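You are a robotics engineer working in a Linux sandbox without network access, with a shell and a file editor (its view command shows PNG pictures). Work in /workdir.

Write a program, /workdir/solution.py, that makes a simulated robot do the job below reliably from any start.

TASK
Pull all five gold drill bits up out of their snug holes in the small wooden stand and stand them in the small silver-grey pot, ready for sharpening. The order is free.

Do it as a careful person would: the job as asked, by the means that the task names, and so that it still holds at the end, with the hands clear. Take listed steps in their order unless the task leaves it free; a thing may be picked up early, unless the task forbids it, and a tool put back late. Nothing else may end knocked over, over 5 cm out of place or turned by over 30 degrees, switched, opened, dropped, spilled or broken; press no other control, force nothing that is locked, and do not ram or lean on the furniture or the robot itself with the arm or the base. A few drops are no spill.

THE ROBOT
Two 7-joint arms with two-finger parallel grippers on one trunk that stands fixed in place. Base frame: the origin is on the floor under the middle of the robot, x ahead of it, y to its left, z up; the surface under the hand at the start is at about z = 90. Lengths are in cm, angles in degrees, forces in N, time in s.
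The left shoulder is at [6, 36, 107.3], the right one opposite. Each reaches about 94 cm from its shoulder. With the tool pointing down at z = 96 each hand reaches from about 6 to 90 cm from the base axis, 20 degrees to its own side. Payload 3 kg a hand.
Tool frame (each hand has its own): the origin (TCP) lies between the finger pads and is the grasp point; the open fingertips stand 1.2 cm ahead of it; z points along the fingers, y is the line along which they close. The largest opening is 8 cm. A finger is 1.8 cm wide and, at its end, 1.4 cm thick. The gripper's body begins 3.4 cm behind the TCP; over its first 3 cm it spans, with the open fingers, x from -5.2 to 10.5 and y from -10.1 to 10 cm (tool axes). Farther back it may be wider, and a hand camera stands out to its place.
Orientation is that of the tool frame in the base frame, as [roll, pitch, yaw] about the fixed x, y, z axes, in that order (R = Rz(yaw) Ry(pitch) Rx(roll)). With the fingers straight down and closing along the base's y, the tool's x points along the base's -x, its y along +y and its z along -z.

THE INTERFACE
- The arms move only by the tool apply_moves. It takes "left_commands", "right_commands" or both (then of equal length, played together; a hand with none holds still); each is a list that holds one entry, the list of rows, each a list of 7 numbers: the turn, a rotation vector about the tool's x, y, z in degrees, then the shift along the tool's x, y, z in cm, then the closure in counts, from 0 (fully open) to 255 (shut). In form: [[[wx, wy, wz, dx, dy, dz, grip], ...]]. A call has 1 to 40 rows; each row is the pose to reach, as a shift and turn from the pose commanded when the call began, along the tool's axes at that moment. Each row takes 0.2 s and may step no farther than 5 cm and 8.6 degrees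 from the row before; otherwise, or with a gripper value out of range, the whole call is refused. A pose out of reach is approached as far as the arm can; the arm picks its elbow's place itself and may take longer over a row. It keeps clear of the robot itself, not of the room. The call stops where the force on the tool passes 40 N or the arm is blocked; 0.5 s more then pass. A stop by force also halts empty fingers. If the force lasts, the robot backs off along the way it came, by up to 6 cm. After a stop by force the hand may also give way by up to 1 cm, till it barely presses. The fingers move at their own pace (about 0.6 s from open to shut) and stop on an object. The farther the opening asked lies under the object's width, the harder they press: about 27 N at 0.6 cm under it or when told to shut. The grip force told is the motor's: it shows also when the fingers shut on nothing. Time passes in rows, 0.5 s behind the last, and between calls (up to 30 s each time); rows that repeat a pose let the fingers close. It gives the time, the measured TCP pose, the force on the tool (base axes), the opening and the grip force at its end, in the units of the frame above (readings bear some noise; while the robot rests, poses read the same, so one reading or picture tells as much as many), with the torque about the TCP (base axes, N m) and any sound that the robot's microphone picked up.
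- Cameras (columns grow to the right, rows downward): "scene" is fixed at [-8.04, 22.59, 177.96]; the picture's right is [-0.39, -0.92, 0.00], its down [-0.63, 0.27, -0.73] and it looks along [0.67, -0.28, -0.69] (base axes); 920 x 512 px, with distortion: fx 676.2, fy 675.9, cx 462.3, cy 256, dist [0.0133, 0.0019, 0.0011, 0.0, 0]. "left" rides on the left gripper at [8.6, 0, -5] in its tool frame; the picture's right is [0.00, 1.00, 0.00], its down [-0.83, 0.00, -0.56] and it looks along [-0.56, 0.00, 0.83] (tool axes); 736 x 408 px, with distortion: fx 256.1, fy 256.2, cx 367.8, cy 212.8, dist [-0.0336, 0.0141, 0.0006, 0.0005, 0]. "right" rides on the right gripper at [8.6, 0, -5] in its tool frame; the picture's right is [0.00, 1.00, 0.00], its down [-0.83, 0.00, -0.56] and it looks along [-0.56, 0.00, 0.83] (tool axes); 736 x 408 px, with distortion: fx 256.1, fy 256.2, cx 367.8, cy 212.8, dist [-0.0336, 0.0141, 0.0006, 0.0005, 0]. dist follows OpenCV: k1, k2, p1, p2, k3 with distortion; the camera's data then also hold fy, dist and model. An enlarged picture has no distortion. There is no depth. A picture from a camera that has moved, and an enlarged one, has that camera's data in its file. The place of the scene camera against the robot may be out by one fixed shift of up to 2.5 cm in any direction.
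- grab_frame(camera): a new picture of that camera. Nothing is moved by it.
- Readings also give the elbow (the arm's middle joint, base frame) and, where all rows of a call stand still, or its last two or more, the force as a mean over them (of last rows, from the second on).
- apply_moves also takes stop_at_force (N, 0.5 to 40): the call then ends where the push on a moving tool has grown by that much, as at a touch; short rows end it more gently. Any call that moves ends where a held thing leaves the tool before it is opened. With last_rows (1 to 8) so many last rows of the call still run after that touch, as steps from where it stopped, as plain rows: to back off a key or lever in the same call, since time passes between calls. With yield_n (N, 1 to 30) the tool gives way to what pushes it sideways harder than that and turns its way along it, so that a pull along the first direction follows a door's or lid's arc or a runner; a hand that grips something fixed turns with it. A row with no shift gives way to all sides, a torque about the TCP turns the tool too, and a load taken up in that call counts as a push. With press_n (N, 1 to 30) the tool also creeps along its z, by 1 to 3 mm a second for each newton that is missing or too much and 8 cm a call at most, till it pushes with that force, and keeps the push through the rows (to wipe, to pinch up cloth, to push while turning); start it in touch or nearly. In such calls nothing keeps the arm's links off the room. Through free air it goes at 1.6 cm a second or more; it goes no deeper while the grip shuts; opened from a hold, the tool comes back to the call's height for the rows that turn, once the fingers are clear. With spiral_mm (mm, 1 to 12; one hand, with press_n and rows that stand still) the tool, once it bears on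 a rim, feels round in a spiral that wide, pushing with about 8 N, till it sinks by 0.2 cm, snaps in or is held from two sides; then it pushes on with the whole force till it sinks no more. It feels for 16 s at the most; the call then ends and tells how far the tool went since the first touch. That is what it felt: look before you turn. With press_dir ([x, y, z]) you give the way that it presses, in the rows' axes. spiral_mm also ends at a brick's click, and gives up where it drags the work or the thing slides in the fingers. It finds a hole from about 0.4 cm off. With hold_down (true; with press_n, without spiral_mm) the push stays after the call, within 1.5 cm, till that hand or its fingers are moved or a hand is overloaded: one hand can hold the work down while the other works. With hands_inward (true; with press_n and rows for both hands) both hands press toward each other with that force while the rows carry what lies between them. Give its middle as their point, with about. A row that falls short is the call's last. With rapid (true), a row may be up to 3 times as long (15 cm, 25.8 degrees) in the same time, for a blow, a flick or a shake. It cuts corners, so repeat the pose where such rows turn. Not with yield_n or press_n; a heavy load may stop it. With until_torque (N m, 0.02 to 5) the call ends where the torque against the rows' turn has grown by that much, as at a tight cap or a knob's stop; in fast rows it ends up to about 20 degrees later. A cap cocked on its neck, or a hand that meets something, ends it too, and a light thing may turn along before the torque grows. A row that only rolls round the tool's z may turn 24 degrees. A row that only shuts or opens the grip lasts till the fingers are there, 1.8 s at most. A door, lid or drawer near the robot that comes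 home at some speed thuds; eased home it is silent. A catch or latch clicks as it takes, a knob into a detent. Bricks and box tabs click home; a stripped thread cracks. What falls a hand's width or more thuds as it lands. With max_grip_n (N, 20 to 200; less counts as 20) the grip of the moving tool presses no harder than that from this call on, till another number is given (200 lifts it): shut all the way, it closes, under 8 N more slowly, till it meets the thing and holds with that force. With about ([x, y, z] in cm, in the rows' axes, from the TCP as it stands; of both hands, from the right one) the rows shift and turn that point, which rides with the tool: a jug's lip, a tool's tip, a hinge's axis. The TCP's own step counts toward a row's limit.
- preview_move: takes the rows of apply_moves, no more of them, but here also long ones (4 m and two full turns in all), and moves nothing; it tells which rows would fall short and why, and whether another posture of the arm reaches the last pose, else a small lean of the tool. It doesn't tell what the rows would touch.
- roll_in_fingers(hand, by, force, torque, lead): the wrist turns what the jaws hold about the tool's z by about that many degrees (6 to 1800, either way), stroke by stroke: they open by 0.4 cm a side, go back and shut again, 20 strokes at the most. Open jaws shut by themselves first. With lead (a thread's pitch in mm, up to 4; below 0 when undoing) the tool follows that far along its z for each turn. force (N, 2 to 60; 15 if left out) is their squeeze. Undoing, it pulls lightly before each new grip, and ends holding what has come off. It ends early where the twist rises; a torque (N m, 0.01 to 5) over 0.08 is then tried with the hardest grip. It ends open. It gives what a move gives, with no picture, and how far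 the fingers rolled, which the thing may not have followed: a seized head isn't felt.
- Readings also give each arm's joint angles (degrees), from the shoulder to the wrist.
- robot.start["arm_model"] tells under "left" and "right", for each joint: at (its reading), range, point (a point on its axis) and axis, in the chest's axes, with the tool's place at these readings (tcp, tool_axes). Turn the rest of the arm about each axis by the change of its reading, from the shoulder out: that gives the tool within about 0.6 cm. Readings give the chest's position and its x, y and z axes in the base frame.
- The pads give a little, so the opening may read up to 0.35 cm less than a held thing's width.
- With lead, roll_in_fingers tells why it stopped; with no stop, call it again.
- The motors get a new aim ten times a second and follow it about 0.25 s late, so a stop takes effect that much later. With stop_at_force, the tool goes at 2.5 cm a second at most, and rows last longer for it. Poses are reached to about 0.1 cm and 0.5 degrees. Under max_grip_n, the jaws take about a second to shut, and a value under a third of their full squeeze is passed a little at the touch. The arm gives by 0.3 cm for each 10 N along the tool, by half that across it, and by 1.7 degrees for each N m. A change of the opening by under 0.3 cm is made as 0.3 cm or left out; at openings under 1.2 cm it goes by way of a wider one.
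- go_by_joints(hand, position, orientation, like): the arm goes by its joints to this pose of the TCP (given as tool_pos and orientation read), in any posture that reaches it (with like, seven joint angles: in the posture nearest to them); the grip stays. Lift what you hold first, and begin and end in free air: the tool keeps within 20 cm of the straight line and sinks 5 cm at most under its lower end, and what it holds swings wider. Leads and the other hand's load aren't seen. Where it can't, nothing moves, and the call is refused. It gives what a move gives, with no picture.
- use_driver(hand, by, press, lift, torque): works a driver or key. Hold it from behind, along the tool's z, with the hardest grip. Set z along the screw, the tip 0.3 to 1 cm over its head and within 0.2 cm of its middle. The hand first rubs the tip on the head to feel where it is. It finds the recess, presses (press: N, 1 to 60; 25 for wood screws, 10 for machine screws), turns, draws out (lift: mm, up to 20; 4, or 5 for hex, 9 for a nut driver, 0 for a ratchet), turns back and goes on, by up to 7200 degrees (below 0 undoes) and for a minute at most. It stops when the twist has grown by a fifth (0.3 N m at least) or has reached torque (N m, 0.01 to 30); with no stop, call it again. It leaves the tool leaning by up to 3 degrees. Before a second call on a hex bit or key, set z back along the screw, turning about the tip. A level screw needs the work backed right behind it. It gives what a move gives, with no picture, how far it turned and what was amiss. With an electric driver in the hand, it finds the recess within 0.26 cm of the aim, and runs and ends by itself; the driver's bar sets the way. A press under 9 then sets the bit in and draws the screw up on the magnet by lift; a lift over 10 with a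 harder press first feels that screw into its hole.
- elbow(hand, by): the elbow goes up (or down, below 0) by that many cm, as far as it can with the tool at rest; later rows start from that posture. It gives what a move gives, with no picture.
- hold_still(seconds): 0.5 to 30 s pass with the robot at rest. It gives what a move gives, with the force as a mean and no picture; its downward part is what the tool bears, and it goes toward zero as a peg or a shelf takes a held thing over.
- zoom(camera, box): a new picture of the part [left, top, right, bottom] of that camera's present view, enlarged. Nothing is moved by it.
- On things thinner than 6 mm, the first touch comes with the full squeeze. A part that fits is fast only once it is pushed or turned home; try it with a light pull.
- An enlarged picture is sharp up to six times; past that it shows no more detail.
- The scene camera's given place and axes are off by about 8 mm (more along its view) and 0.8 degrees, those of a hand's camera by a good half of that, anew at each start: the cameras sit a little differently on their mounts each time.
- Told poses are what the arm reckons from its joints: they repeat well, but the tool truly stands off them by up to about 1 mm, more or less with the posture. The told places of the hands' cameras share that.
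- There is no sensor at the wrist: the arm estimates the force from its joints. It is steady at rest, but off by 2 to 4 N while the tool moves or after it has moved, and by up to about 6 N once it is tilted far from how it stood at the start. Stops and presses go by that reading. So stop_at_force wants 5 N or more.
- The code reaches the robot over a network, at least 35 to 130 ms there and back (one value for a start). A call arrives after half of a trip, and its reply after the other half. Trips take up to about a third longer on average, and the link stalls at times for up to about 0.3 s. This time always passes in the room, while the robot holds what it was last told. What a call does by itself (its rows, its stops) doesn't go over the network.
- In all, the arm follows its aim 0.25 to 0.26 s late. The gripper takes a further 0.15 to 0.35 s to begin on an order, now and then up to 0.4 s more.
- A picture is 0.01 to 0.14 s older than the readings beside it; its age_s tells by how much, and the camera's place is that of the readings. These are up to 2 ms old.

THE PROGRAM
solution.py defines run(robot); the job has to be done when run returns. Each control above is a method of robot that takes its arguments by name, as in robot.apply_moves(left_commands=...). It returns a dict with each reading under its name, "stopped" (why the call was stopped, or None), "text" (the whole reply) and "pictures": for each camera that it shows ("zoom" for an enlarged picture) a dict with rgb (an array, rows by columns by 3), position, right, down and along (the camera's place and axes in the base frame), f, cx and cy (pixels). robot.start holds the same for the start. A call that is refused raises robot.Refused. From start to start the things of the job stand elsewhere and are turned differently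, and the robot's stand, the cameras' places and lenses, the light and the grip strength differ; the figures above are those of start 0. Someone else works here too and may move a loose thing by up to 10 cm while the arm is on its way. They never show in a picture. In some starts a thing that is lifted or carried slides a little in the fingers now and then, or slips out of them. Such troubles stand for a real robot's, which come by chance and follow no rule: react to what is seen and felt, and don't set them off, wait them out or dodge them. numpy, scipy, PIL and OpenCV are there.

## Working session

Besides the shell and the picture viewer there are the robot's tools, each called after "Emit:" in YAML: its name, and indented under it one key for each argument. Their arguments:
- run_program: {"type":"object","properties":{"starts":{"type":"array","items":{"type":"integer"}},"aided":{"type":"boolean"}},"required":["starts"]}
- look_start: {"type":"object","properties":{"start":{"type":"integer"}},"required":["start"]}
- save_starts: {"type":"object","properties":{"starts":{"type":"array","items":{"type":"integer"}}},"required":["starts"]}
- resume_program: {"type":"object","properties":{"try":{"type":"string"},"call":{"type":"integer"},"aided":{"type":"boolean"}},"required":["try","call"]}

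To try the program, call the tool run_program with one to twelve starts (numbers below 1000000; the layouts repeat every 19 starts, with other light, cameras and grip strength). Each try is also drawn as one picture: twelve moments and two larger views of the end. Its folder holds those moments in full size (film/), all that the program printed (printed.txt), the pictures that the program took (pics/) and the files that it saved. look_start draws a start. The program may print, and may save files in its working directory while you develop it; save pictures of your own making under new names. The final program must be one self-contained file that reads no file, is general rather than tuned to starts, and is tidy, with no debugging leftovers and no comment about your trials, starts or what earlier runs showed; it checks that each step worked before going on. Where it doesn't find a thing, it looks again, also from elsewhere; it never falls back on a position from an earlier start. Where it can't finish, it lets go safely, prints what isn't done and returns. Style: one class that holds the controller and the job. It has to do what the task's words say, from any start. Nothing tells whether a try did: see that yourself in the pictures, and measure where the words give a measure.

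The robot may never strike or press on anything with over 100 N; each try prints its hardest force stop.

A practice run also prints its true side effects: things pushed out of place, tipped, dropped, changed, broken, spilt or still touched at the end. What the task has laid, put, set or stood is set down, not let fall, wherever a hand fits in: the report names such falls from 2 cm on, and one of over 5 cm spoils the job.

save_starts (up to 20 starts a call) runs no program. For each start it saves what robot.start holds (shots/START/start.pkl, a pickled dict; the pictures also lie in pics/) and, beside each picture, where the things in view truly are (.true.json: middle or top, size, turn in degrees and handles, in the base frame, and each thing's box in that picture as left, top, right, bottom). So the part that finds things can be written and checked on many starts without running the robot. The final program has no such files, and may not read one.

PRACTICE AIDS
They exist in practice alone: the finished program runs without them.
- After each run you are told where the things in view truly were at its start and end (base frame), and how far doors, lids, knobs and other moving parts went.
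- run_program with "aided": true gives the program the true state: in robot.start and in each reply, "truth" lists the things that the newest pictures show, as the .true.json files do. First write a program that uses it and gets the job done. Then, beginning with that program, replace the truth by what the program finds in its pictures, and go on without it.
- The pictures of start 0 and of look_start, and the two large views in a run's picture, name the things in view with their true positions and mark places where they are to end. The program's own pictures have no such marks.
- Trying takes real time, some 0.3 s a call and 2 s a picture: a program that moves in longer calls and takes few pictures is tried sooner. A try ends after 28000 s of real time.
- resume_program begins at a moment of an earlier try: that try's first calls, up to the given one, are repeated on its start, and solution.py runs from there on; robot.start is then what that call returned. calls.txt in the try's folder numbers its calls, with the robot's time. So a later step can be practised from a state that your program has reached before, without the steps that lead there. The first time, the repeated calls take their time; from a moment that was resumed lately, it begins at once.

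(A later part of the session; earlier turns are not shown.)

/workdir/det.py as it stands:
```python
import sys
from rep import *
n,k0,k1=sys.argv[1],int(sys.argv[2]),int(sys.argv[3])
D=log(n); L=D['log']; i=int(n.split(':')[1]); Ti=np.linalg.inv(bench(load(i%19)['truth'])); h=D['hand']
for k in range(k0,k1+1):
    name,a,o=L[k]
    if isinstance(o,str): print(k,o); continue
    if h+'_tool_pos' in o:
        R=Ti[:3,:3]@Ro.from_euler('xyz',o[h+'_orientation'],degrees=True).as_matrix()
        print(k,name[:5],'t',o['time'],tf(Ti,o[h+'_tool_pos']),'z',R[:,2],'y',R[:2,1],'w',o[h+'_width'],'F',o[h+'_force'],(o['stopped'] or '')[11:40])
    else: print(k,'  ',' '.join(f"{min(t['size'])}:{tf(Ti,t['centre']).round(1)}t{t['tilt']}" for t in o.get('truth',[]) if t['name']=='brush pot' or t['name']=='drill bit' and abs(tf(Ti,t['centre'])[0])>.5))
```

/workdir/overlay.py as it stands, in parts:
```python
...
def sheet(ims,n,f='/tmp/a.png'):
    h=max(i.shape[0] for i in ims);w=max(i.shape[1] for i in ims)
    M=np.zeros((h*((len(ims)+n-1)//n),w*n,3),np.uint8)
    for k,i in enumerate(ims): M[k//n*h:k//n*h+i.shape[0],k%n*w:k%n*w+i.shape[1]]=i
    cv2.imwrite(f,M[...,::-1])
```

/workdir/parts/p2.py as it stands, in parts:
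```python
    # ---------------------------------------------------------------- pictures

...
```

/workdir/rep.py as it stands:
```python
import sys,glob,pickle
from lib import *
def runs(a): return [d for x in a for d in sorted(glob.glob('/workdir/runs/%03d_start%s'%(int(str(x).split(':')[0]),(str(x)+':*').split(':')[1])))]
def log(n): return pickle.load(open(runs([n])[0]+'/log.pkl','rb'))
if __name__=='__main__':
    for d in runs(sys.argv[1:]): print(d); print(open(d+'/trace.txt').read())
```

Emit:
run_program:
  starts: [12,13,14,15,16,17,18,2,8]
  aided: true

```text
start 12: the program ran to its end; ended at 120 s after 80 calls; force stops 0; side effects: none; picture: runs/013_start12/film.png
truly, at the start (base frame, cm): drill bit middle [-2.0, -105.0, 97.5], turned -180.0 degrees; brush pot middle [21.6, -80.5, 94.3], turned -165.0 degrees; drill bit middle [1.0, -105.0, 97.1], turned -180.0 degrees; drill bit middle [4.0, -105.0, 96.7], turned -180.0 degrees; drill bit middle [7.0, -105.0, 96.3], turned -180.0 degrees; drill bit middle [10.0, -105.0, 95.9], turned -180.0 degrees; sisal buffing wheel middle [14.0, -75.0, 106.0], turned to 0.0 degrees (shut 0.0, open 360.0); drill press speed dial middle [-17.5, -80.0, 143.0], turned to 0.0 degrees (shut 0.0, open 120.0); door knob middle [15.0, -58.0, 92.4], turned 180.0 degrees; plain steel plate middle [3.0, -60.0, 90.5], turned 177.0 degrees; buffing machine switch middle [35.0, -66.4, 95.2], turned to -0.0 degrees (shut 0.0, open 50.0)
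truly, at the end (base frame, cm): drill bit middle [-2.0, -105.0, 97.5], turned -180.0 degrees; brush pot middle [21.6, -80.5, 94.3], turned -165.0 degrees; drill bit middle [1.0, -105.0, 97.1], turned -180.0 degrees; drill bit middle [4.0, -105.0, 96.7], turned -180.0 degrees; drill bit middle [22.3, -99.7, 90.3], turned 169.0 degrees; drill bit middle [21.4, -82.2, 95.6], turned 95.0 degrees; compound box middle [37.0, -100.0, 92.0], turned -172.0 degrees; sisal buffing wheel middle [14.0, -75.0, 106.0], turned to 0.0 degrees (shut 0.0, open 360.0)
truly, parts that move: sisal buffing wheel turns from 0 (shut) to 360 (open) degrees: 0 at the start, 0 to 0 on the way, 0 at the end; drill press speed dial turns from 0 (shut) to 120 (open) degrees: 0 at the start, 0 to 0 on the way, 0 at the end; buffing machine switch turns from 0 (shut) to 50 (open) degrees: -0 at the start, -0 to -0 on the way, -0 at the end; cotton buffing wheel turns from 0 (shut) to 360 (open) degrees: 0 at the start, 0 to 0 on the way, 0 at the end; drill press chuck turns from 0 (shut) to 360 (open) degrees: 0 at the start, 0 to 0 on the way, 0 at the end; chuck guard turns from 0 (shut) to 100 (open) degrees: 0 at the start, 0 to 0 on the way, 0 at the end; drill press quill slides from -1 (shut) to 62 (open) mm: -0 at the start, -0 to -0 on the way, -0 at the end
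the arm was stopped on its way: stopped (right hand): the held thing left the tool; the commanded pose is now the measured one
Not done: the bit is lost
t=120 cpu=29 calls=81

start 13: the program ran to its end; ended at 67 s after 37 calls; force stops 0; side effects: none; picture: runs/013_start13/film.png
truly, at the start (base frame, cm): drill bit middle [75.7, 58.7, 97.5], turned -45.0 degrees; brush pot middle [42.4, 43.8, 94.3], turned -82.0 degrees; drill bit middle [73.5, 60.8, 97.1], turned -45.0 degrees; drill bit middle [71.4, 62.9, 96.7], turned -45.0 degrees; drill bit middle [69.3, 65.1, 96.3], turned -45.0 degrees; drill bit middle [67.2, 67.2, 95.9], turned -45.0 degrees; sisal buffing wheel middle [43.1, 48.8, 106.0], turned to 0.0 degrees (shut 0.0, open 360.0); chuck guard middle [68.8, 19.4, 127.3], turned to 0.0 degrees (shut 0.0, open 100.0); drill press chuck middle [70.7, 21.2, 125.9], turned to 0.0 degrees (shut 0.0, open 360.0); door knob middle [30.4, 37.5, 92.4], turned -45.0 degrees; plain steel plate middle [40.3, 30.4, 90.5], turned -48.0 degrees; drilled steel plate middle [75.7, -6.4, 90.5], turned -48.0 degrees
truly, at the end (base frame, cm): drill bit middle [75.7, 58.7, 97.5], turned -45.0 degrees; brush pot middle [42.4, 43.8, 94.3], turned -82.0 degrees; drill bit middle [73.5, 60.8, 97.1], turned -45.0 degrees; drill bit middle [71.4, 62.9, 96.7], turned -45.0 degrees; drill bit middle [69.3, 65.1, 96.3], turned -45.0 degrees; drill bit middle [67.2, 67.2, 96.0], turned -58.0 degrees; sisal buffing wheel middle [43.1, 48.8, 106.0], turned to 0.0 degrees (shut 0.0, open 360.0); chuck guard middle [68.8, 19.4, 127.3], turned to 0.0 degrees (shut 0.0, open 100.0); drill press chuck middle [70.7, 21.2, 125.9], turned to 0.0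 degrees (shut 0.0, open 360.0); compound box middle [44.5, 82.7, 92.0], turned -37.0 degrees; plain steel plate middle [40.3, 30.4, 90.5], turned -48.0 degrees; drilled steel plate middle [75.7, -6.4, 90.5], turned -48.0 degrees; door knob middle [30.4, 37.5, 92.4], turned -45.0 degrees
truly, parts that move: sisal buffing wheel turns from 0 (shut) to 360 (open) degrees: 0 at the start, 0 to 0 on the way, 0 at the end; chuck guard turns from 0 (shut) to 100 (open) degrees: 0 at the start, 0 to 0 on the way, 0 at the end; drill press chuck turns from 0 (shut) to 360 (open) degrees: 0 at the start, 0 to 0 on the way, 0 at the end; buffing machine switch turns from 0 (shut) to 50 (open) degrees: -0 at the start, -0 to -0 on the way, -0 at the end; cotton buffing wheel turns from 0 (shut) to 360 (open) degrees: 0 at the start, 0 to 0 on the way, 0 at the end
the bit did not come up: stopped in row 7 (left hand): the held thing left the tool; the commanded pose is now the measured one
Not done: the bit is lost
t=67 cpu=18 calls=38

start 14: the program ran to its end; ended at 498 s after 267 calls; force stops 0; side effects: bit is still touched; picture: runs/013_start14/film.png
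truly, at the start (base frame, cm): drill bit middle [75.0, -22.0, 97.5], turned -90.0 degrees; brush pot middle [50.8, 1.6, 94.3], turned -51.0 degrees; drill bit middle [75.0, -19.0, 97.1], turned -90.0 degrees; drill bit middle [75.0, -16.0, 96.7], turned -90.0 degrees; drill bit middle [75.0, -13.0, 96.3], turned -90.0 degrees; drill bit middle [75.0, -10.0, 95.9], turned -90.0 degrees; chuck guard middle [42.4, -44.9, 127.3], turned to 0.0 degrees (shut 0.0, open 100.0); drill press chuck middle [45.0, -45.0, 125.9], turned to 0.0 degrees (shut 0.0, open 360.0); sisal buffing wheel middle [45.0, -6.0, 106.0], turned to 0.0 degrees (shut 0.0, open 360.0); cotton buffing wheel middle [45.0, 36.0, 106.0], turned to 0.0 degrees (shut 0.0, open 360.0); plain steel plate middle [30.0, -17.0, 90.5], turned -93.0 degrees; buffing machine switch middle [36.4, 15.0, 95.2], turned to -0.0 degrees (shut 0.0, open 50.0); door knob middle [28.0, -5.0, 92.4], turned -90.0 degrees; compound box middle [70.0, 17.0, 92.0], turned -82.0 degrees
truly, at the end (base frame, cm): drill bit middle [75.0, -22.0, 97.5], turned -90.0 degrees; brush pot middle [50.7, 1.5, 94.3], turned -53.0 degrees; drill bit middle [75.0, -19.0, 97.1], turned -90.0 degrees; drill bit middle [75.0, -16.0, 96.7], turned -90.0 degrees; drill bit middle [75.0, -13.0, 96.3], turned -90.0 degrees; drill bit middle [57.3, -4.4, 111.0], turned 104.0 degrees; sisal buffing wheel middle [45.0, -6.0, 106.0], turned to 0.0 degrees (shut 0.0, open 360.0); cotton buffing wheel middle [45.0, 36.0, 106.0], turned to 0.0 degrees (shut 0.0, open 360.0); compound box middle [70.0, 17.0, 92.0], turned -82.0 degrees; door knob middle [28.0, -5.0, 92.4], turned -90.0 degrees; plain steel plate middle [30.0, -17.0, 90.5], turned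 -93.0 degrees
truly, parts that move: chuck guard turns from 0 (shut) to 100 (open) degrees: 0 at the start, 0 to 0 on the way, 0 at the end; drill press chuck turns from 0 (shut) to 360 (open) degrees: 0 at the start, 0 to 0 on the way, 0 at the end; sisal buffing wheel turns from 0 (shut) to 360 (open) degrees: 0 at the start, 0 to 0 on the way, 0 at the end; cotton buffing wheel turns from 0 (shut) to 360 (open) degrees: 0 at the start, 0 to 0 on the way, 0 at the end; buffing machine switch turns from 0 (shut) to 50 (open) degrees: -0 at the start, -0 to -0 on the way, -0 at the end
the bit could not be stood in the pot
the bit could not be stood in the pot
the bit could not be stood in the pot
the bit could not be stood in the pot
the bit could not be stood in the pot
t=498 cpu=52 calls=268

start 15: the program ran to its end; ended at 362 s after 233 calls; force stops 0; side effects: none; picture: runs/013_start15/film.png
truly, at the start (base frame, cm): drill bit middle [54.4, 79.9, 97.5], turned -45.0 degrees; brush pot middle [17.5, 69.4, 94.3], turned 105.0 degrees; drill bit middle [52.3, 82.0, 97.1], turned -45.0 degrees; drill bit middle [50.2, 84.1, 96.7], turned -45.0 degrees; drill bit middle [48.1, 86.3, 96.3], turned -45.0 degrees; drill bit middle [46.0, 88.4, 95.9], turned -45.0 degrees; chuck guard middle [47.6, 40.6, 127.3], turned to 0.0 degrees (shut 0.0, open 100.0); drill press chuck middle [49.5, 42.4, 125.9], turned to 0.0 degrees (shut 0.0, open 360.0); drill press quill middle [49.5, 42.4, 136.0], slid to -0.0 (shut -0.1, open 6.2); tapper slider middle [77.8, 9.9, 115.6], slid to 0.04 (shut 0.0, open 4.1); drilled steel plate middle [54.4, 14.8, 90.5], turned -48.0 degrees; sisal buffing wheel middle [21.9, 70.0, 106.0], turned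 to 0.0 degrees (shut 0.0, open 360.0); tapper crank middle [81.7, 7.4, 120.0], turned to 0.0 degrees (shut 0.0, open 360.0); plain steel plate middle [19.1, 51.6, 90.5], turned -48.0 degrees
truly, at the end (base frame, cm): drill bit middle [54.4, 79.9, 97.5], turned -45.0 degrees; brush pot middle [17.5, 69.4, 94.3], turned 105.0 degrees; drill bit middle [16.9, 76.5, 90.4], turned -21.0 degrees; drill bit middle [16.4, 69.5, 95.9], turned -61.0 degrees; drill bit middle [16.3, 68.7, 95.7], turned -29.0 degrees; drill bit middle [16.7, 68.1, 95.4], turned -84.0 degrees; sisal buffing wheel middle [21.9, 70.0, 106.0], turned to 0.0 degrees (shut 0.0, open 360.0); chuck guard middle [47.6, 40.6, 127.3], turned to 0.0 degrees (shut 0.0, open 100.0); drill press chuck middle [49.5, 42.4, 125.9], turned to 0.0 degrees (shut 0.0, open 360.0); tapper slider middle [77.8, 9.9, 115.6], slid to 0.04 (shut 0.0, open 4.1); drilled steel plate middle [54.4, 14.8, 90.5], turned -48.0 degrees; compound box middle [23.3, 103.9, 92.0], turned -37.0 degrees; tapper crank middle [81.7, 7.4, 120.0], turned to 0.0 degrees (shut 0.0, open 360.0)
truly, parts that move: chuck guard turns from 0 (shut) to 100 (open) degrees: 0 at the start, 0 to 0 on the way, 0 at the end; drill press chuck turns from 0 (shut) to 360 (open) degrees: 0 at the start, 0 to 0 on the way, 0 at the end; drill press quill slides from -1 (shut) to 62 (open) mm: -0 at the start, -0 to -0 on the way, -0 at the end; tapper slider slides from 0 (shut) to 41 (open) mm: 0.4 at the start, 0.4 to 0.4 on the way, 0.4 at the end; sisal buffing wheel turns from 0 (shut) to 360 (open) degrees: 0 at the start, 0 to 0 on the way, 0 at the end; tapper crank turns from 0 (shut) to 360 (open) degrees: 0 at the start, 0 to 0 on the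 way, 0 at the end; tapper spindle slides from 0 (shut) to 12 (open) mm: 0 at the start, 0 to 0 on the way, 0 at the end; buffing machine switch turns from 0 (shut) to 50 (open) degrees: -0 at the start, -0 to -0 on the way, -0 at the end
unsure
the bit did not come up: stopped in row 5 (left hand): the held thing left the tool; the commanded pose is now the measured one
the arm was stopped on its way: stopped (left hand): the held thing left the tool; the commanded pose is now the measured one
Not done: the bit is lost
t=362 cpu=77 calls=234

start 16: the program ran to its end; ended at 203 s after 122 calls; force stops 0; side effects: none; picture: runs/013_start16/film.png
truly, at the start (base frame, cm): drill bit middle [75.0, 8.0, 97.5], turned -90.0 degrees; brush pot middle [43.9, 3.1, 94.3], turned -145.0 degrees; drill bit middle [75.0, 11.0, 97.1], turned -90.0 degrees; drill bit middle [75.0, 14.0, 96.7], turned -90.0 degrees; drill bit middle [75.0, 17.0, 96.3], turned -90.0 degrees; drill bit middle [75.0, 20.0, 95.9], turned -90.0 degrees; tapper slider middle [42.0, -58.0, 115.6], slid to 0.04 (shut 0.0, open 4.1); tapper crank middle [43.0, -62.5, 120.0], turned to 0.0 degrees (shut 0.0, open 360.0); sisal buffing wheel middle [45.0, 24.0, 106.0], turned to 0.0 degrees (shut 0.0, open 360.0); drilled steel plate middle [29.0, -38.0, 90.5], turned -93.0 degrees; compound box middle [70.0, 47.0, 92.0], turned -82.0 degrees; buffing machine switch middle [36.4, 45.0, 95.2], turned to -0.0 degrees (shut 0.0, open 50.0); cotton buffing wheel middle [45.0, 66.0, 106.0], turned to 0.0 degrees (shut 0.0, open 360.0); chuck guard middle [42.4, -14.9, 127.3], turned to 0.0 degrees (shut 0.0, open 100.0); strip end middle [32.0, -83.0, 90.1], turned to 0.0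 degrees (shut 0.0, open 130.0); drill press chuck middle [45.0, -15.0, 125.9], turned to 0.0 degrees (shut 0.0, open 360.0)
truly, at the end (base frame, cm): drill bit middle [44.4, 3.6, 97.1], turned -130.0 degrees; brush pot middle [43.9, 3.1, 94.3], turned -145.0 degrees; drill bit middle [43.1, 1.8, 96.7], turned -67.0 degrees; drill bit middle [42.4, 3.4, 96.3], turned -112.0 degrees; drill bit middle [44.0, 4.7, 95.9], turned -70.0 degrees; drill bit middle [46.0, 3.2, 95.6], turned -91.0 degrees; tapper slider middle [42.0, -58.0, 115.6], slid to 0.04 (shut 0.0, open 4.1); tapper crank middle [43.0, -62.5, 120.0], turned to 0.0 degrees (shut 0.0, open 360.0); sisal buffing wheel middle [45.0, 24.0, 106.0], turned to 0.0 degrees (shut 0.0, open 360.0); drill press chuck middle [45.0, -15.0, 125.9], turned to 0.0 degrees (shut 0.0, open 360.0); chuck guard middle [42.4, -14.9, 127.3], turned to 0.0 degrees (shut 0.0, open 100.0); plain steel plate middle [30.0, 13.0, 90.5], turned -94.0 degrees; drill press quill middle [45.0, -15.0, 136.0], slid to -0.0 (shut -0.1, open 6.2); drilled steel plate middle [29.0, -38.0, 90.5], turned -93.0 degrees; drill press speed dial middle [50.0, -7.5, 143.0], turned to 0.0 degrees (shut 0.0, open 120.0); door knob middle [28.0, 25.0, 92.4], turned -90.0 degrees
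truly, parts that move: tapper slider slides from 0 (shut) to 41 (open) mm: 0.4 at the start, 0.4 to 0.4 on the way, 0.4 at the end; tapper crank turns from 0 (shut) to 360 (open) degrees: 0 at the start, 0 to 0 on the way, 0 at the end; sisal buffing wheel turns from 0 (shut) to 360 (open) degrees: 0 at the start, 0 to 0 on the way, 0 at the end; buffing machine switch turns from 0 (shut) to 50 (open) degrees: -0 at the start, -0 to -0 on the way, -0 at the end; cotton buffing wheel turns from 0 (shut) to 360 (open) degrees: 0 at the start, 0 to 0 on the way, 0 at the end; chuck guard turns from 0 (shut) to 100 (open) degrees: 0 at the start, 0 to 0 on the way, 0 at the end; strip end turns from 0 (shut) to 130 (open) degrees: 0 at the start, 0 to 0 on the way, 0 at the end; drill press chuck turns from 0 (shut) to 360 (open) degrees: 0 at the start, 0 to 0 on the way, 0 at the end
t=202 cpu=32 calls=123

start 17: the program ran to its end; ended at 180 s after 108 calls; force stops 0; side effects: none; picture: runs/013_start17/film.png
truly, at the start (base frame, cm): drill bit middle [58.7, -82.7, 97.5], turned -135.0 degrees; brush pot middle [42.1, -72.3, 94.3], turned -119.0 degrees; drill bit middle [60.8, -80.6, 97.1], turned -135.0 degrees; drill bit middle [62.9, -78.5, 96.7], turned -135.0 degrees; drill bit middle [65.1, -76.4, 96.3], turned -135.0 degrees; drill bit middle [67.2, -74.2, 95.9], turned -135.0 degrees; sisal buffing wheel middle [48.8, -50.2, 106.0], turned to 0.0 degrees (shut 0.0, open 360.0); buffing machine switch middle [57.5, -29.3, 95.2], turned to -0.0 degrees (shut 0.0, open 50.0); cotton buffing wheel middle [78.5, -20.5, 106.0], turned to 0.0 degrees (shut 0.0, open 360.0); door knob middle [37.5, -37.5, 92.4], turned -135.0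 degrees; drill press speed dial middle [30.0, -76.0, 143.0], turned to 0.0 degrees (shut 0.0, open 120.0); hex bar middle [73.5, -2.8, 90.9], turned -137.0 degrees; chuck guard middle [19.4, -75.9, 127.3], turned to 0.0 degrees (shut 0.0, open 100.0); plain steel plate middle [30.4, -47.4, 90.5], turned -138.0 degrees; drill press chuck middle [21.2, -77.8, 125.9], turned to 0.0 degrees (shut 0.0, open 360.0); drill press switch middle [15.8, -72.4, 144.2], turned to -0.0 degrees (shut 0.0, open 50.0)
truly, at the end (base frame, cm): drill bit middle [43.7, -72.8, 96.9], turned -155.0 degrees; brush pot middle [42.1, -72.3, 94.3], turned -118.0 degrees; drill bit middle [41.0, -71.9, 96.4], turned 159.0 degrees; drill bit middle [42.3, -73.6, 96.0], turned -129.0 degrees; drill bit middle [41.1, -71.0, 95.8], turned -110.0 degrees; drill bit middle [43.2, -71.6, 95.2], turned -142.0 degrees; sisal buffing wheel middle [48.8, -50.2, 106.0], turned to 0.0 degrees (shut 0.0, open 360.0); drill press chuck middle [21.2, -77.8, 125.9], turned to 0.0 degrees (shut 0.0, open 360.0); chuck guard middle [19.4, -75.9, 127.3], turned to 0.0 degrees (shut 0.0, open 100.0); buffing machine switch middle [57.5, -29.3, 95.2], turned to -0.0 degrees (shut 0.0, open 50.0); plain steel plate middle [30.4, -47.4, 90.5], turned -138.0 degrees; cotton buffing wheel middle [78.5, -20.5, 106.0], turned to 0.0 degrees (shut 0.0, open 360.0); drill press speed dial middle [30.0, -76.0, 143.0], turned to 0.0 degrees (shut 0.0, open 120.0); drill press quill middle [21.2, -77.8, 136.0], slid to -0.0 (shut -0.1, open 6.2); door knob middle [37.5, -37.5, 92.4], turned -135.0 degrees; hex bar middle [73.5, -2.8, 90.9], turned -137.0 degrees
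truly, parts that move: sisal buffing wheel turns from 0 (shut) to 360 (open) degrees: 0 at the start, 0 to 0 on the way, 0 at the end; buffing machine switch turns from 0 (shut) to 50 (open) degrees: -0 at the start, -0 to -0 on the way, -0 at the end; cotton buffing wheel turns from 0 (shut) to 360 (open) degrees: 0 at the start, 0 to 0 on the way, 0 at the end; drill press speed dial turns from 0 (shut) to 120 (open) degrees: 0 at the start, 0 to 0 on the way, 0 at the end; chuck guard turns from 0 (shut) to 100 (open) degrees: 0 at the start, 0 to 0 on the way, 0 at the end; drill press chuck turns from 0 (shut) to 360 (open) degrees: 0 at the start, 0 to 0 on the way, 0 at the end; drill press switch turns from 0 (shut) to 50 (open) degrees: -0 at the start, -0 to -0 on the way, -0 at the end; drill press quill slides from -1 (shut) to 62 (open) mm: -0 at the start, -0 to -0 on the way, -0 at the end
t=179 cpu=25 calls=109

start 18: the program ran to its end; ended at 227 s after 131 calls; force stops 0; side effects: none; picture: runs/013_start18/film.png
truly, at the start (base frame, cm): drill bit middle [80.0, 23.0, 97.5], turned -90.0 degrees; brush pot middle [60.1, 40.9, 94.3], turned 95.0 degrees; drill bit middle [80.0, 26.0, 97.1], turned -90.0 degrees; drill bit middle [80.0, 29.0, 96.7], turned -90.0 degrees; drill bit middle [80.0, 32.0, 96.3], turned -90.0 degrees; drill bit middle [80.0, 35.0, 95.9], turned -90.0 degrees; chuck guard middle [47.4, 0.1, 127.3], turned to 0.0 degrees (shut 0.0, open 100.0); drill press chuck middle [50.0, 0.0, 125.9], turned to 0.0 degrees (shut 0.0, open 360.0); sisal buffing wheel middle [50.0, 39.0, 106.0], turned to 0.0 degrees (shut 0.0, open 360.0); door knob middle [33.0, 40.0, 92.4], turned -90.0 degrees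; buffing machine switch middle [41.4, 60.0, 95.2], turned to -0.0 degrees (shut 0.0, open 50.0); plain steel plate middle [35.0, 28.0, 90.5], turned -94.0 degrees; drilled steel plate middle [34.0, -23.0, 90.5], turned -93.0 degrees; tapper slider middle [47.0, -43.0, 115.6], slid to 0.04 (shut 0.0, open 4.1); cotton buffing wheel middle [50.0, 81.0, 106.0], turned to 0.0 degrees (shut 0.0, open 360.0)
truly, at the end (base frame, cm): drill bit middle [61.0, 42.3, 96.9], turned -178.0 degrees; brush pot middle [60.1, 40.9, 94.3], turned 95.0 degrees; drill bit middle [59.7, 39.5, 96.7], turned -178.0 degrees; drill bit middle [61.0, 41.3, 95.9], turned -168.0 degrees; drill bit middle [59.2, 40.5, 95.6], turned -125.0 degrees; drill bit middle [61.0, 40.1, 95.3], turned 154.0 degrees; chuck guard middle [47.4, 0.1, 127.3], turned to 0.0 degrees (shut 0.0, open 100.0); drill press chuck middle [50.0, 0.0, 125.9], turned to 0.0 degrees (shut 0.0, open 360.0); sisal buffing wheel middle [50.0, 39.0, 106.0], turned to 0.0 degrees (shut 0.0, open 360.0); compound box middle [75.0, 62.0, 92.0], turned -82.0 degrees; drilled steel plate middle [34.0, -23.0, 90.5], turned -93.0 degrees; door knob middle [33.0, 40.0, 92.4], turned -90.0 degrees; plain steel plate middle [35.0, 28.0, 90.5], turned -94.0 degrees; tapper slider middle [47.0, -43.0, 115.6], slid to 0.04 (shut 0.0, open 4.1)
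truly, parts that move: chuck guard turns from 0 (shut) to 100 (open) degrees: 0 at the start, 0 to 0 on the way, 0 at the end; drill press chuck turns from 0 (shut) to 360 (open) degrees: 0 at the start, 0 to 0 on the way, 0 at the end; sisal buffing wheel turns from 0 (shut) to 360 (open) degrees: 0 at the start, 0 to 0 on the way, 0 at the end; buffing machine switch turns from 0 (shut) to 50 (open) degrees: -0 at the start, -0 to -0 on the way, -0 at the end; tapper slider slides from 0 (shut) to 41 (open) mm: 0.4 at the start, 0.4 to 0.4 on the way, 0.4 at the end; cotton buffing wheel turns from 0 (shut) to 360 (open) degrees: 0 at the start, 0 to 0 on the way, 0 at the end
unsure
t=227 cpu=59 calls=132

start 2: the program ran to its end; ended at 192 s after 116 calls; force stops 0; side effects: none; picture: runs/013_start2/film.png
truly, at the start (base frame, cm): drill bit middle [80.0, 43.0, 97.5], turned -90.0 degrees; brush pot middle [64.9, 56.1, 94.3], turned -154.0 degrees; drill bit middle [80.0, 46.0, 97.1], turned -90.0 degrees; drill bit middle [80.0, 49.0, 96.7], turned -90.0 degrees; drill bit middle [80.0, 52.0, 96.3], turned -90.0 degrees; drill bit middle [80.0, 55.0, 95.9], turned -90.0 degrees; chuck guard middle [47.4, 20.1, 127.3], turned to 0.0 degrees (shut 0.0, open 100.0); drill press chuck middle [50.0, 20.0, 125.9], turned to 0.0 degrees (shut 0.0, open 360.0); drill press quill middle [50.0, 20.0, 136.0], slid to -0.0 (shut -0.1, open 6.2); sisal buffing wheel middle [50.0, 59.0, 106.0], turned to 0.0 degrees (shut 0.0, open 360.0); drill press speed dial middle [55.0, 27.5, 143.0], turned to 0.0 degrees (shut 0.0, open 120.0); tapper slider middle [47.0, -23.0, 115.6], slid to 0.04 (shut 0.0, open 4.1); tapper spindle middle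 [48.0, -23.0, 115.1], slid to 0.0 (shut 0.0, open 1.2); drilled steel plate middle [34.0, -3.0, 90.5], turned -93.0 degrees; plain steel plate middle [35.0, 48.0, 90.5], turned -93.0 degrees; door knob middle [33.0, 60.0, 92.4], turned -90.0 degrees
truly, at the end (base frame, cm): drill bit middle [65.1, 57.6, 97.1], turned -142.0 degrees; brush pot middle [64.9, 56.1, 94.3], turned -154.0 degrees; drill bit middle [63.6, 56.5, 96.7], turned -58.0 degrees; drill bit middle [64.2, 54.8, 96.3], turned -170.0 degrees; drill bit middle [65.7, 54.8, 95.9], turned -74.0 degrees; drill bit middle [66.3, 56.6, 95.5], turned -56.0 degrees; sisal buffing wheel middle [50.0, 59.0, 106.0], turned to 0.0 degrees (shut 0.0, open 360.0); chuck guard middle [47.4, 20.1, 127.3], turned to 0.0 degrees (shut 0.0, open 100.0); drill press chuck middle [50.0, 20.0, 125.9], turned to 0.0 degrees (shut 0.0, open 360.0); drill press quill middle [50.0, 20.0, 136.0], slid to -0.0 (shut -0.1, open 6.2); compound box middle [75.0, 82.0, 92.0], turned -82.0 degrees; tapper slider middle [47.0, -23.0, 115.6], slid to 0.04 (shut 0.0, open 4.1); tapper spindle middle [48.0, -23.0, 115.1], slid to 0.0 (shut 0.0, open 1.2); drilled steel plate middle [34.0, -3.0, 90.5], turned -93.0 degrees; drill press speed dial middle [55.0, 27.5, 143.0], turned to 0.0 degrees (shut 0.0, open 120.0); tapper crank middle [48.0, -27.5, 120.0], turned to 0.0 degrees (shut 0.0, open 360.0)
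truly, parts that move: chuck guard turns from 0 (shut) to 100 (open) degrees: 0 at the start, 0 to 0 on the way, 0 at the end; drill press chuck turns from 0 (shut) to 360 (open) degrees: 0 at the start, 0 to 0 on the way, 0 at the end; drill press quill slides from -1 (shut) to 62 (open) mm: -0 at the start, -0 to -0 on the way, -0 at the end; sisal buffing wheel turns from 0 (shut) to 360 (open) degrees: 0 at the start, 0 to 0 on the way, 0 at the end; drill press speed dial turns from 0 (shut) to 120 (open) degrees: 0 at the start, 0 to 0 on the way, 0 at the end; tapper slider slides from 0 (shut) to 41 (open) mm: 0.4 at the start, 0.4 to 0.4 on the way, 0.4 at the end; tapper spindle slides from 0 (shut) to 12 (open) mm: 0 at the start, 0 to 0 on the way, 0 at the end; tapper crank turns from 0 (shut) to 360 (open) degrees: 0 at the start, 0 to 0 on the way, 0 at the end
t=192 cpu=23 calls=117

start 8: the program ran to its end; ended at 323 s after 192 calls; force stops 0; side effects: none; picture: runs/013_start8/film.png
truly, at the start (base frame, cm): drill bit middle [75.0, 18.0, 97.5], turned -90.0 degrees; brush pot middle [47.3, 20.5, 94.3], turned -78.0 degrees; drill bit middle [75.0, 21.0, 97.1], turned -90.0 degrees; drill bit middle [75.0, 24.0, 96.7], turned -90.0 degrees; drill bit middle [75.0, 27.0, 96.3], turned -90.0 degrees; drill bit middle [75.0, 30.0, 95.9], turned -90.0 degrees; sisal buffing wheel middle [45.0, 34.0, 106.0], turned to 0.0 degrees (shut 0.0, open 360.0); spray can middle [83.0, -37.0, 100.0], turned -90.0 degrees; oil bottle middle [75.0, -27.0, 98.5], turned -90.0 degrees; door knob middle [28.0, 35.0, 92.4], turned -90.0 degrees; buffing machine switch middle [36.4, 55.0, 95.2], turned to -0.0 degrees (shut 0.0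, open 50.0); drill press chuck middle [45.0, -5.0, 125.9], turned to 0.0 degrees (shut 0.0, open 360.0); plain steel plate middle [30.0, 23.0, 90.5], turned -93.0 degrees; chuck guard middle [42.4, -4.9, 127.3], turned to 0.0 degrees (shut 0.0, open 100.0); aluminum strip middle [67.8, -70.6, 90.1], turned -10.0 degrees
truly, at the end (base frame, cm): drill bit middle [75.0, 18.0, 97.5], turned -90.0 degrees; brush pot middle [47.3, 20.5, 94.3], turned -78.0 degrees; drill bit middle [75.0, 21.0, 97.1], turned -90.0 degrees; drill bit middle [52.4, 27.2, 96.0], turned 11.0 degrees; drill bit middle [46.9, 18.9, 95.9], turned -136.0 degrees; drill bit middle [48.6, 19.8, 95.5], turned -147.0 degrees; spray can middle [83.0, -37.0, 100.0], turned -90.0 degrees; oil bottle middle [75.0, -27.0, 98.5], turned -90.0 degrees; sisal buffing wheel middle [45.0, 34.0, 106.0], turned to 0.0 degrees (shut 0.0, open 360.0); compound box middle [70.0, 57.0, 92.0], turned -82.0 degrees; tape roll middle [81.1, 38.5, 154.2], turned -89.0 degrees; drill press chuck middle [45.0, -5.0, 125.9], turned to 0.0 degrees (shut 0.0, open 360.0); chuck guard middle [42.4, -4.9, 127.3], turned to 0.0 degrees (shut 0.0, open 100.0); aluminum strip middle [67.8, -70.6, 90.1], turned -10.0 degrees
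truly, parts that move: sisal buffing wheel turns from 0 (shut) to 360 (open) degrees: 0 at the start, 0 to 0 on the way, 0 at the end; buffing machine switch turns from 0 (shut) to 50 (open) degrees: -0 at the start, -0 to -0 on the way, -0 at the end; drill press chuck turns from 0 (shut) to 360 (open) degrees: 0 at the start, 0 to 0 on the way, 0 at the end; chuck guard turns from 0 (shut) to 100 (open) degrees: 0 at the start, 0 to 0 on the way, 0 at the end; tapper slider slides from 0 (shut) to 41 (open) mm: 0.4 at the start, 0.4 to 0.4 on the way, 0.4 at the end; tapper crank turns from 0 (shut) to 360 (open) degrees: 0 at the start, 0 to 0 on the way, 0 at the end
the bit could not be stood in the pot
the arm was stopped on its way: stopped (left hand): the held thing left the tool; the commanded pose is now the measured one
Not done: the bit is lost
t=323 cpu=39 calls=193
```

```bash
cd /workdir && python sm.py 13
```

```text
013_start12 err [0.12 0.02 0.  ] 0.32 0:POT[-24.5  17.6]t0 
  16:grip0.52 18:tilt{0.6: 1000} 24:tilt{0.6: 1} 25:open 
  35:grip0.56 37:hold[-17.8  22.8  -7.7]t1 37:tilt{0.7: 1001} 40:hold[-16.2  -0.1   6.3]t1 44:hold[13.6 20.4 25.5]t1 44:tilt{0.7: 1061} 46:hold[-25.2  24.7  16.7]t1 46:tilt{0.7: 1034} 48:hold[ 2.2  7.8 27. ]t1 48:tilt{0.7: 1066} 50:hold[-3.3 10.1 24. ]t1 50:tilt{0.7: 1058} 53:hold[ 3.5 -2.6 17.5]t1 53:tilt{0.7: 1065} 56:hold[-16.2  -0.1   6.3]t1 56:tilt{0.7: 1000} 60:hold[-20.6  -5.3  19.2]t1 60:tilt{0.7: 1033} 62:hold[-0.3  0.9 28.9]t1 62:tilt{0.7: 1060} 65:hold[ 0.4  5.6 19.4]t1 65:tilt{0.7: 1065} 68:hold[-16.2  -0.3   6.4]t1 68:tilt{0.7: 1000} 72:hold[-5.   6.5 25.6]t1 72:tilt{0.7: 1046} 73:SLIP@119.3 74:open 76:tilt{0.7: 90}
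013_start13 err [ 0.09  0.08 -0.  ] 0.29 0:POT[-34.1   7. ]t0 
  28:grip0.51 29:SLIP@105.5 31:open
013_start14 err [ 0.01 -0.06 -0.  ] -0.19 0:POT[-24.2  17.6]t0 
  19:grip0.55 21:hold[ 1.9 -0.   4.2]t0 34:touch 53:touch 60:touch 82:touch 95:touch 116:touch 123:touch 137:touch 157:touch 177:touch 198:touch 217:touch 238:touch
013_start15 err [-0.05  0.01 -0.  ] 0.05 0:POT[-33.5  12.7]t0 
  20:grip0.58 22:hold[-2.   0.   4.1]t0 31:open 32:tilt{0.6: 16} 
  46:grip0.7 47:SLIP@104.4 49:open 
  59:grip0.7 61:hold[-2.   0.   4.2]t0 87:open 88:tilt{0.7: 20} 
  99:grip0.81 101:hold[0.1 0.  5. ]t0 152:open 153:tilt{0.8: 21} 
  166:grip0.9 168:hold[-0.   0.   7.3]t0 199:hold[-0.2  0.5  7.3]t7 211:hold[-0.1  0.2  7.3]t15 225:SLIP@119.0 226:open 228:tilt{0.9: 90}
013_start16 err [ 0.12 -0.02 -0.  ] 0.27 0:POT[-31.1 -10.9]t0 
  17:grip0.6 19:hold[ 0.  -0.   4.5]t0 26:open 
  36:grip0.7 38:hold[-0.   0.   4.7]t0 57:open 
  67:grip0.8 69:hold[-0.1  0.   5.1]t1 77:open 
  88:grip0.9 90:hold[ 0.  -0.   5.5]t0 98:open 
  108:grip1.0 110:hold[ 2.4 -0.   5.3]t0 117:open
013_start17 err [ 0.09 -0.04 -0.  ] -0.13 0:POT[-19.1 -10.4]t0 
  16:grip0.6 18:hold[-0.  -0.   4.6]t0 25:open 
  35:grip0.69 37:hold[-0.  -0.   4.6]t0 44:open 
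  54:grip0.81 56:hold[0.  0.  5.1]t0 64:open 
  74:grip0.9 76:hold[-0.1  0.   5.6]t1 84:open 
  93:grip0.99 95:hold[-2.5  0.1  5.3]t0 101:open 102:tilt{1.0: 11} 104:tilt{1.0: 20, 0.9: 25, 0.8: 21, 0.7: 15, 0.6: 24}
013_start18 err [-0.1  -0.02 -0.  ] -0.35 0:POT[-19.9  11.9]t0 
  17:grip0.61 19:hold[-1.9 -0.   4. ]t0 27:open 
  36:grip0.67 38:hold[-1.9 -0.   4.2]t0 44:open 
  53:grip0.8 55:hold[-2.1 -0.1  4.6]t1 62:open 63:tilt{0.8: 17} 65:tilt{0.8: 23, 0.7: 24, 0.6: 23} 
  74:grip0.86 76:hold[-3.8  0.   3.8]t1 86:open 
  105:grip0.99 107:hold[-2.5 -0.   5.3]t1 118:open 119:tilt{1.0: 20}
013_start2 err [-0.09 -0.09 -0.  ] -0.47 0:POT[-15.1   7.1]t0 
  17:grip0.6 19:hold[0.  0.  4.6]t1 26:open 
  35:grip0.7 37:hold[0.  0.  4.6]t0 54:open 
  64:grip0.8 66:hold[-0.1  0.   5. ]t0 73:open 
  82:grip0.9 84:hold[ 0.  -0.   5.4]t0 91:open 
  102:grip1.0 104:hold[-0.1 -0.   5.8]t0 111:open
013_start8 err [-0.07  0.03  0.  ] -0.08 0:POT[-27.7  -3.5]t0 
  16:grip0.51 18:tilt{0.6: 1000} 23:touch 24:tilt{0.6: 0} 25:open 
  35:grip0.7 37:hold[-0.  -0.   4.6]t1 45:open 
  55:grip0.82 57:hold[ 0.  -0.   6.7]t1 62:touch 77:touch 92:touch 101:touch 115:touch 126:touch 135:touch 145:touch 159:touch 172:touch 181:touch 185:SLIP@112.8 186:open
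```

```bash
cd /workdir && sed -n '14,60p' runs/013_start12/trace.txt | cut -c1-140; python det.py 13:12 34 40 | cut -c1-170;  python det.py 13:12 70 76 | cut -c1-170; tail -4 runs/013_start13/trace.txt; ls runs/013_start12/pics | head -50
```

```text
12 18 plan 45.0 0.45 2.38 [ 1.77  0.32  0.09  0.54  1.61 -0.88]
16 30 grip 0.52 [-1.9 -0.2 -0.5]
18 32 standing 2.32 [ 2.16  0.06  0.58  0.09  1.63 -1.1 ]
21 36 pot_in [-24.7   17.73] [-24.48  17.81] 0.38 0.53
24 42 pot_in [-24.55  17.62] [-24.6   17.63] 0.34 0.53
24 42 down None -0.0 1.0 0.0 [-1.7  0.4 -2. ]
28 46 look 0.38 [-14.19  22.88 112.56]
30 49 pot_in [-24.55  17.62] [-24.64  17.69] 0.56 0.47
30 49 potted [0.8] [-22.81  17.38]
30 49 plan 0.0 0.43 8.68 [-1.04  1.26  3.95 -0.15  1.66  1.47]
30 49 plan 25.0 0.39 7.02 [-2.12 -1.14  3.46 -1.12  1.63 -0.57]
30 49 plan -25.0 0.61 9.65 [-0.14 -3.02  1.43 -0.01 -1.52 -0.78]
30 49 plan 45.0 0.47 6.38 [-1.94  1.51  2.72  2.35  1.7  -1.24]
30 49 plan -45.0 1.51 7.19 [ 1.07  1.95 -0.31  0.14 -1.52 -1.56]
30 49 plan 65.0 0.58 3.93 [ 0.78 -2.27 -0.21  0.41  1.63  1.38]
30 49 plan 85.0 5.53 5.76 [ 0.73 -0.08  0.37 -0.31  1.5  -0.3 ]
35 66 grip 0.56 [-2.6  0.6  1. ]
37 68 standing 4.81 [ 0.66 -0.2   0.26 -0.29  1.61 -0.74]
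40 73 pot_in [-24.61  17.68] [-24.67  19.72] 0.35 0.38
41 73 look 0.49 [ -9.9   -6.07 118.47]
44 77 look 0.54 [-25.5  -10.57 122.63]
46 79 look 0.32 [-15.66  20.5  122.74]
48 82 look 0.14 [-14.43  21.38 120.18]
50 83 pot_in [-24.64  17.6 ] [-24.72  17.67] 0.57 0.5
51 83 look 0.31 [-19.99  20.06 113.27]
53 86 pot_in [-24.89  17.69] [-24.51  17.75] 0.66 0.65
53 86 potted [0.87] [-22.88  17.39]
53 86 standing 4.54 [ 0.56 -0.05  0.09 -0.3   1.61  1.42]
56 91 pot_in [-24.68  17.69] [-24.77  19.68] 0.35 0.45
57 91 look 0.86 [-29.48  15.91 123.45]
60 95 look 0.24 [-20.54  18.56 124.42]
62 97 pot_in [-24.48  17.92] [-24.64  17.75] 0.58 0.67
63 97 look 0.33 [-17.27  17.99 115.04]
65 101 pot_in [-24.64  17.75] [-24.64  17.75] 0.71 0.58
65 101 potted [0.71] [-22.84  17.45]
65 101 standing 5.03 [ 0.74 -0.01 -0.03  0.01  1.62 -0.17]
68 106 pot_in [-24.64  17.75] [-24.56  19.9 ] 0.3 0.35
69 106 look 0.49 [-10.44  10.3  118.28]
72 111 look 0.31 [-12.98  13.89 119.6 ]
73 STOP go_by_joints stopped (right hand): the held thing left the tool; the commanded pose is now the measured one
76 115 look 0.27 [  2.36   6.56 115.56]
78 118 look 0.31 [  4.04   8.58 106.19]
80 120 back in hole [0.12 0.32]
34 apply t 64.3 [  0.12   2.99 100.98] z [ 0.01 -0.91 -0.42] y [-1.   -0.01] w 2.0 F [-2.7, 0.4, 1.0] 
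35 apply t 65.9 [  0.13   3.   100.99] z [ 0.01 -0.91 -0.42] y [-1.   -0.01] w 0.56 F [-2.6, 0.6, 1.0] 
36 apply t 68.5 [  0.13   3.05 108.47] z [ 0.   -0.91 -0.42] y [-1.   -0.01] w 0.56 F [-2.1, 1.5, -0.8] 
37    5.8:[-24.5  17.6  94.3]t0 0.6:[-22.8  17.4  95.6]t1
38 go_by t 71.8 [-16.86  16.73 116.39] z [-0.59 -0.16 -0.79] y [-0.47  0.87] w 0.56 F [0.6, -0.2, -1.3] 
39 go_by t 73.3 [-23.95  17.39 112.94] z [-0.91 -0.04 -0.42] y [-0.04  1.  ] w 0.56 F [2.1, -1.5, -1.4] 
40    5.8:[-24.5  17.6  94.3]t0 0.7:[-23.9  17.4 107.7]t0 0.6:[-22.8  17.4  95.6]t1
70 go_by t 108.8 [-15.27  16.52 115.48] z [-0.61 -0.02 -0.79] y [-0.49  0.79] w 0.56 F [-0.5, -0.3, -1.9] 
71 go_by t 110.8 [-10.33  10.22 118.28] z [-0.43 -0.04 -0.9 ] y [-0.68  0.67] w 0.56 F [1.6, -0.4, -1.4] 
72    5.8:[-24.5  17.6  94.3]t0 0.7:[ -8.5  13.6 114.7]t46 0.6:[-22.8  17.4  95.6]t1
73 go_by t 112.4 [-12.38  13.12 119.27] z [-0.48  0.02 -0.88] y [-0.7  0.6] w 0.0 F [1.1, -0.6, -0.9] ght hand): the held thing lef
74 apply t 114.0 [-12.35  13.09 119.25] z [-0.48  0.02 -0.88] y [-0.7  0.6] w 3.0 F [0.8, -0.8, -1.1] 
75 apply t 115.2 [-12.44  13.14 123.3 ] z [-0.48  0.02 -0.88] y [-0.7  0.6] w 3.0 F [-1.5, -1.9, 0.2] 
76    5.8:[-24.5  17.6  94.3]t0 0.7:[-5.3 18.3 90.3]t90 0.6:[-22.8  17.4  95.6]t1
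29 STOP apply_moves stopped in row 7 (left hand): the held thing left the tool; the commanded pose is now the measured one
33 62 look 0.29 [ -7.04  10.1  110.36]
35 64 look 0.27 [ -8.08   1.99 112.62]
37 67 back in hole [0.4  0.01]
000_left.json
000_left.png
000_right.json
000_right.png
000_scene.json
000_scene.png
004_right.json
004_right.png
006_right.json
006_right.png
009_right.json
009_right.png
011_right.json
011_right.png
012_scene.json
012_scene.png
014_right.json
014_right.png
022_right.json
022_right.png
025_right.json
025_right.png
029_right.json
029_right.png
032_right.json
032_right.png
034_right.json
034_right.png
036_right.json
036_right.png
045_right.json
045_right.png
049_right.json
049_right.png
050_scene.json
050_scene.png
053_right.json
053_right.png
056_right.json
056_right.png
058_right.json
058_right.png
060_right.json
060_right.png
061_right.json
061_right.png
064_right.json
064_right.png
068_right.json
068_right.png
```

```bash
cd /workdir && sed -n '14,42p' runs/013_start14/trace.txt | cut -c1-140; python det.py 13:14 31 36 | cut -c1-170; python - <<'EOF'
from rep import *
D=log('13:14'); print(D['log'][34][2]['stopped']); print([ (k,o['stopped'][:90]) for k,(n,a,o) in enumerate(D['log']) if not isinstance(o,str) and o.get('stopped')][:4])
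EOF
```

```text
15 26 plan 45.0 1.53 3.44 [-0.7   1.88  3.53 -1.87  1.42  0.91]
15 26 plan -45.0 1.11 3.95 [-1.45 -0.17  3.04 -1.3  -1.75  0.77]
15 26 plan 65.0 4.75 2.75 [ 1.86 -0.39  0.28 -0.33  1.52 -0.77]
15 26 plan 85.0 7.81 4.11 [ 0.38 -1.27  0.39 -0.15  1.52 -0.28]
19 43 grip 0.55 [-1.   2.9 -1.4]
21 45 standing 4.57 [-2.09  0.13  3.93 -1.23 -1.6   1.01]
25 50 pot_in [-24.34  17.59] [-24.47  17.46] 0.68 0.65
28 56 pot_in [-24.47  17.46] [-23.32  17.24] 0.35 0.33
28 56 down None 0.03 1.0 1.0 [-5.6  2.4  0.1]
29 60 standing 5.6 [-1.17  1.46  3.41 -2.01 -1.61 -0.58]
32 65 pot_in [-24.47  17.46] [-24.42  17.43] 0.7 0.78
35 71 pot_in [-24.42  17.43] [-22.04  16.54] 0.36 0.27
35 71 down stopped in row 22 (r 0.87 1.0 1.0 [-2.4  2.6  3.3]
36 75 standing 5.94 [-1.21  2.52  2.79 -1.94 -1.64  1.24]
38 76 pot_in [-24.42  17.43] [-24.47  17.45] 0.72 0.73
41 82 pot_in [-24.47  17.45] [-22.26  17.29] 0.26 0.22
41 82 down None -0.01 1.0 1.0 [-2.4  1.9  1.2]
42 86 standing 6.64 [-1.77  0.32  4.21 -2.13 -1.59  1.09]
45 88 pot_in [-24.47  17.45] [-24.45  17.41] 0.68 0.78
48 94 pot_in [-24.45  17.41] [-23.28  17.15] 0.39 0.37
48 94 down None -0.08 1.0 1.0 [-4.5  2.8  1.9]
49 98 standing 9.4 [-2.04  1.04  4.15 -1.87 -1.58 -4.45]
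51 100 pot_in [-24.45  17.41] [-24.46  17.4 ] 0.68 0.73
54 106 pot_in [-24.46  17.4 ] [-23.38  17.25] 0.45 0.33
54 106 down stopped in row 23 (r 0.95 1.0 1.0 [-4.8  2.2  4.5]
55 110 standing 9.37 [-0.01  1.63  4.57 -3.56 -1.71 -0.92]
58 114 pot_in [-24.46  17.4 ] [-24.45  17.43] 0.71 0.77
61 120 pot_in [-24.45  17.43] [-20.53  12.62] 0.31 0.25
61 120 down stopped in row 22 (r 0.79 1.0 1.0 [-2.6  1.4  3.2]
31 go_by t 64.7 [-18.41  14.39 109.34] z [-0.7   0.21 -0.68] y [-0.11 -0.98] w 0.55 F [-3.3, 4.2, 4.1] 
32    5.8:[-24.2  17.6  94.3]t0 0.6:[-20.   15.4 105.2]t24
33 apply t 65.7 [-18.28  14.26 109.25] z [-0.7   0.21 -0.68] y [-0.11 -0.98] w 0.55 F [-3.4, 4.2, 4.5] 
34 apply t 70.9 [-21.76  16.42 100.14] z [-0.7   0.21 -0.68] y [-0.11 -0.98] w 0.55 F [-2.4, 2.6, 3.3] row 22 (right hand): the forc
35    5.8:[-24.2  17.6  94.3]t0 0.6:[-23.4  17.4  96. ]t23
36 apply t 74.7 [-18.42  14.23 109.18] z [-0.71  0.21 -0.67] y [-0.11 -0.97] w 0.55 F [-3.6, 3.6, 2.4] 
stopped in row 22 (right hand): the force on the tool changed by as much as was asked; the commanded pose now lies on the row's line, as far along as the tool got
[(34, 'stopped in row 22 (right hand): the force on the tool changed by as much as was asked; the'), (53, 'stopped in row 23 (right hand): the force on the tool changed by as much as was asked; the'), (60, 'stopped in row 22 (right hand): the force on the tool changed by as much as was asked; the'), (82, 'stopped in row 22 (right hand): the force on the tool changed by as much as was asked; the')]
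```

```bash
cd /workdir && cat overlay.py | tail -12; cat > pv.py <<'EOF'
# python pv.py N:start:k ...  -> sheet of the pictures
import sys
from rep import *
from overlay import sheet
ims=[]; C={}
for a in sys.argv[1:]:
    n,s,k=a.split(':'); key=n+':'+s
    if key not in C: C[key]=log(key)['log']
    p=list(C[key][int(k)][2]['pictures'].values())[0]; im=cv2.resize(np.ascontiguousarray(p['rgb']),(644,357),interpolation=cv2.INTER_AREA)
    cv2.putText(im,a,(5,15),0,.5,(0,255,0)); ims.append(im)
sheet(ims,2)
EOF
python pv.py 13:12:37 13:12:40 13:14:28 13:14:35 13:13:35 13:13:37
```

```text
def draw(c,T,L,col=(0,255,0),s=1,im=None):
    if im is None: im=cv2.resize(c['rgb'],None,fx=s,fy=s,interpolation=cv2.INTER_CUBIC).copy()
    for l in L:
        uv,z=project(c,tf(T,l)); d=tf(T,l)-c['position']; ok=z>0.5*np.linalg.norm(d,axis=1)
        for i in range(len(l)-1):
            if ok[i] and ok[i+1]: cv2.line(im,tuple(np.int32(((uv[i]+.5)*s-.5)*16)),tuple(np.int32(((uv[i+1]+.5)*s-.5)*16)),col,1,cv2.LINE_AA,4)
    return im
def sheet(ims,n,f='/tmp/a.png'):
    h=max(i.shape[0] for i in ims);w=max(i.shape[1] for i in ims)
    M=np.zeros((h*((len(ims)+n-1)//n),w*n,3),np.uint8)
    for k,i in enumerate(ims): M[k//n*h:k//n*h+i.shape[0],k%n*w:k%n*w+i.shape[1]]=i
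    cv2.imwrite(f,M[...,::-1])
```

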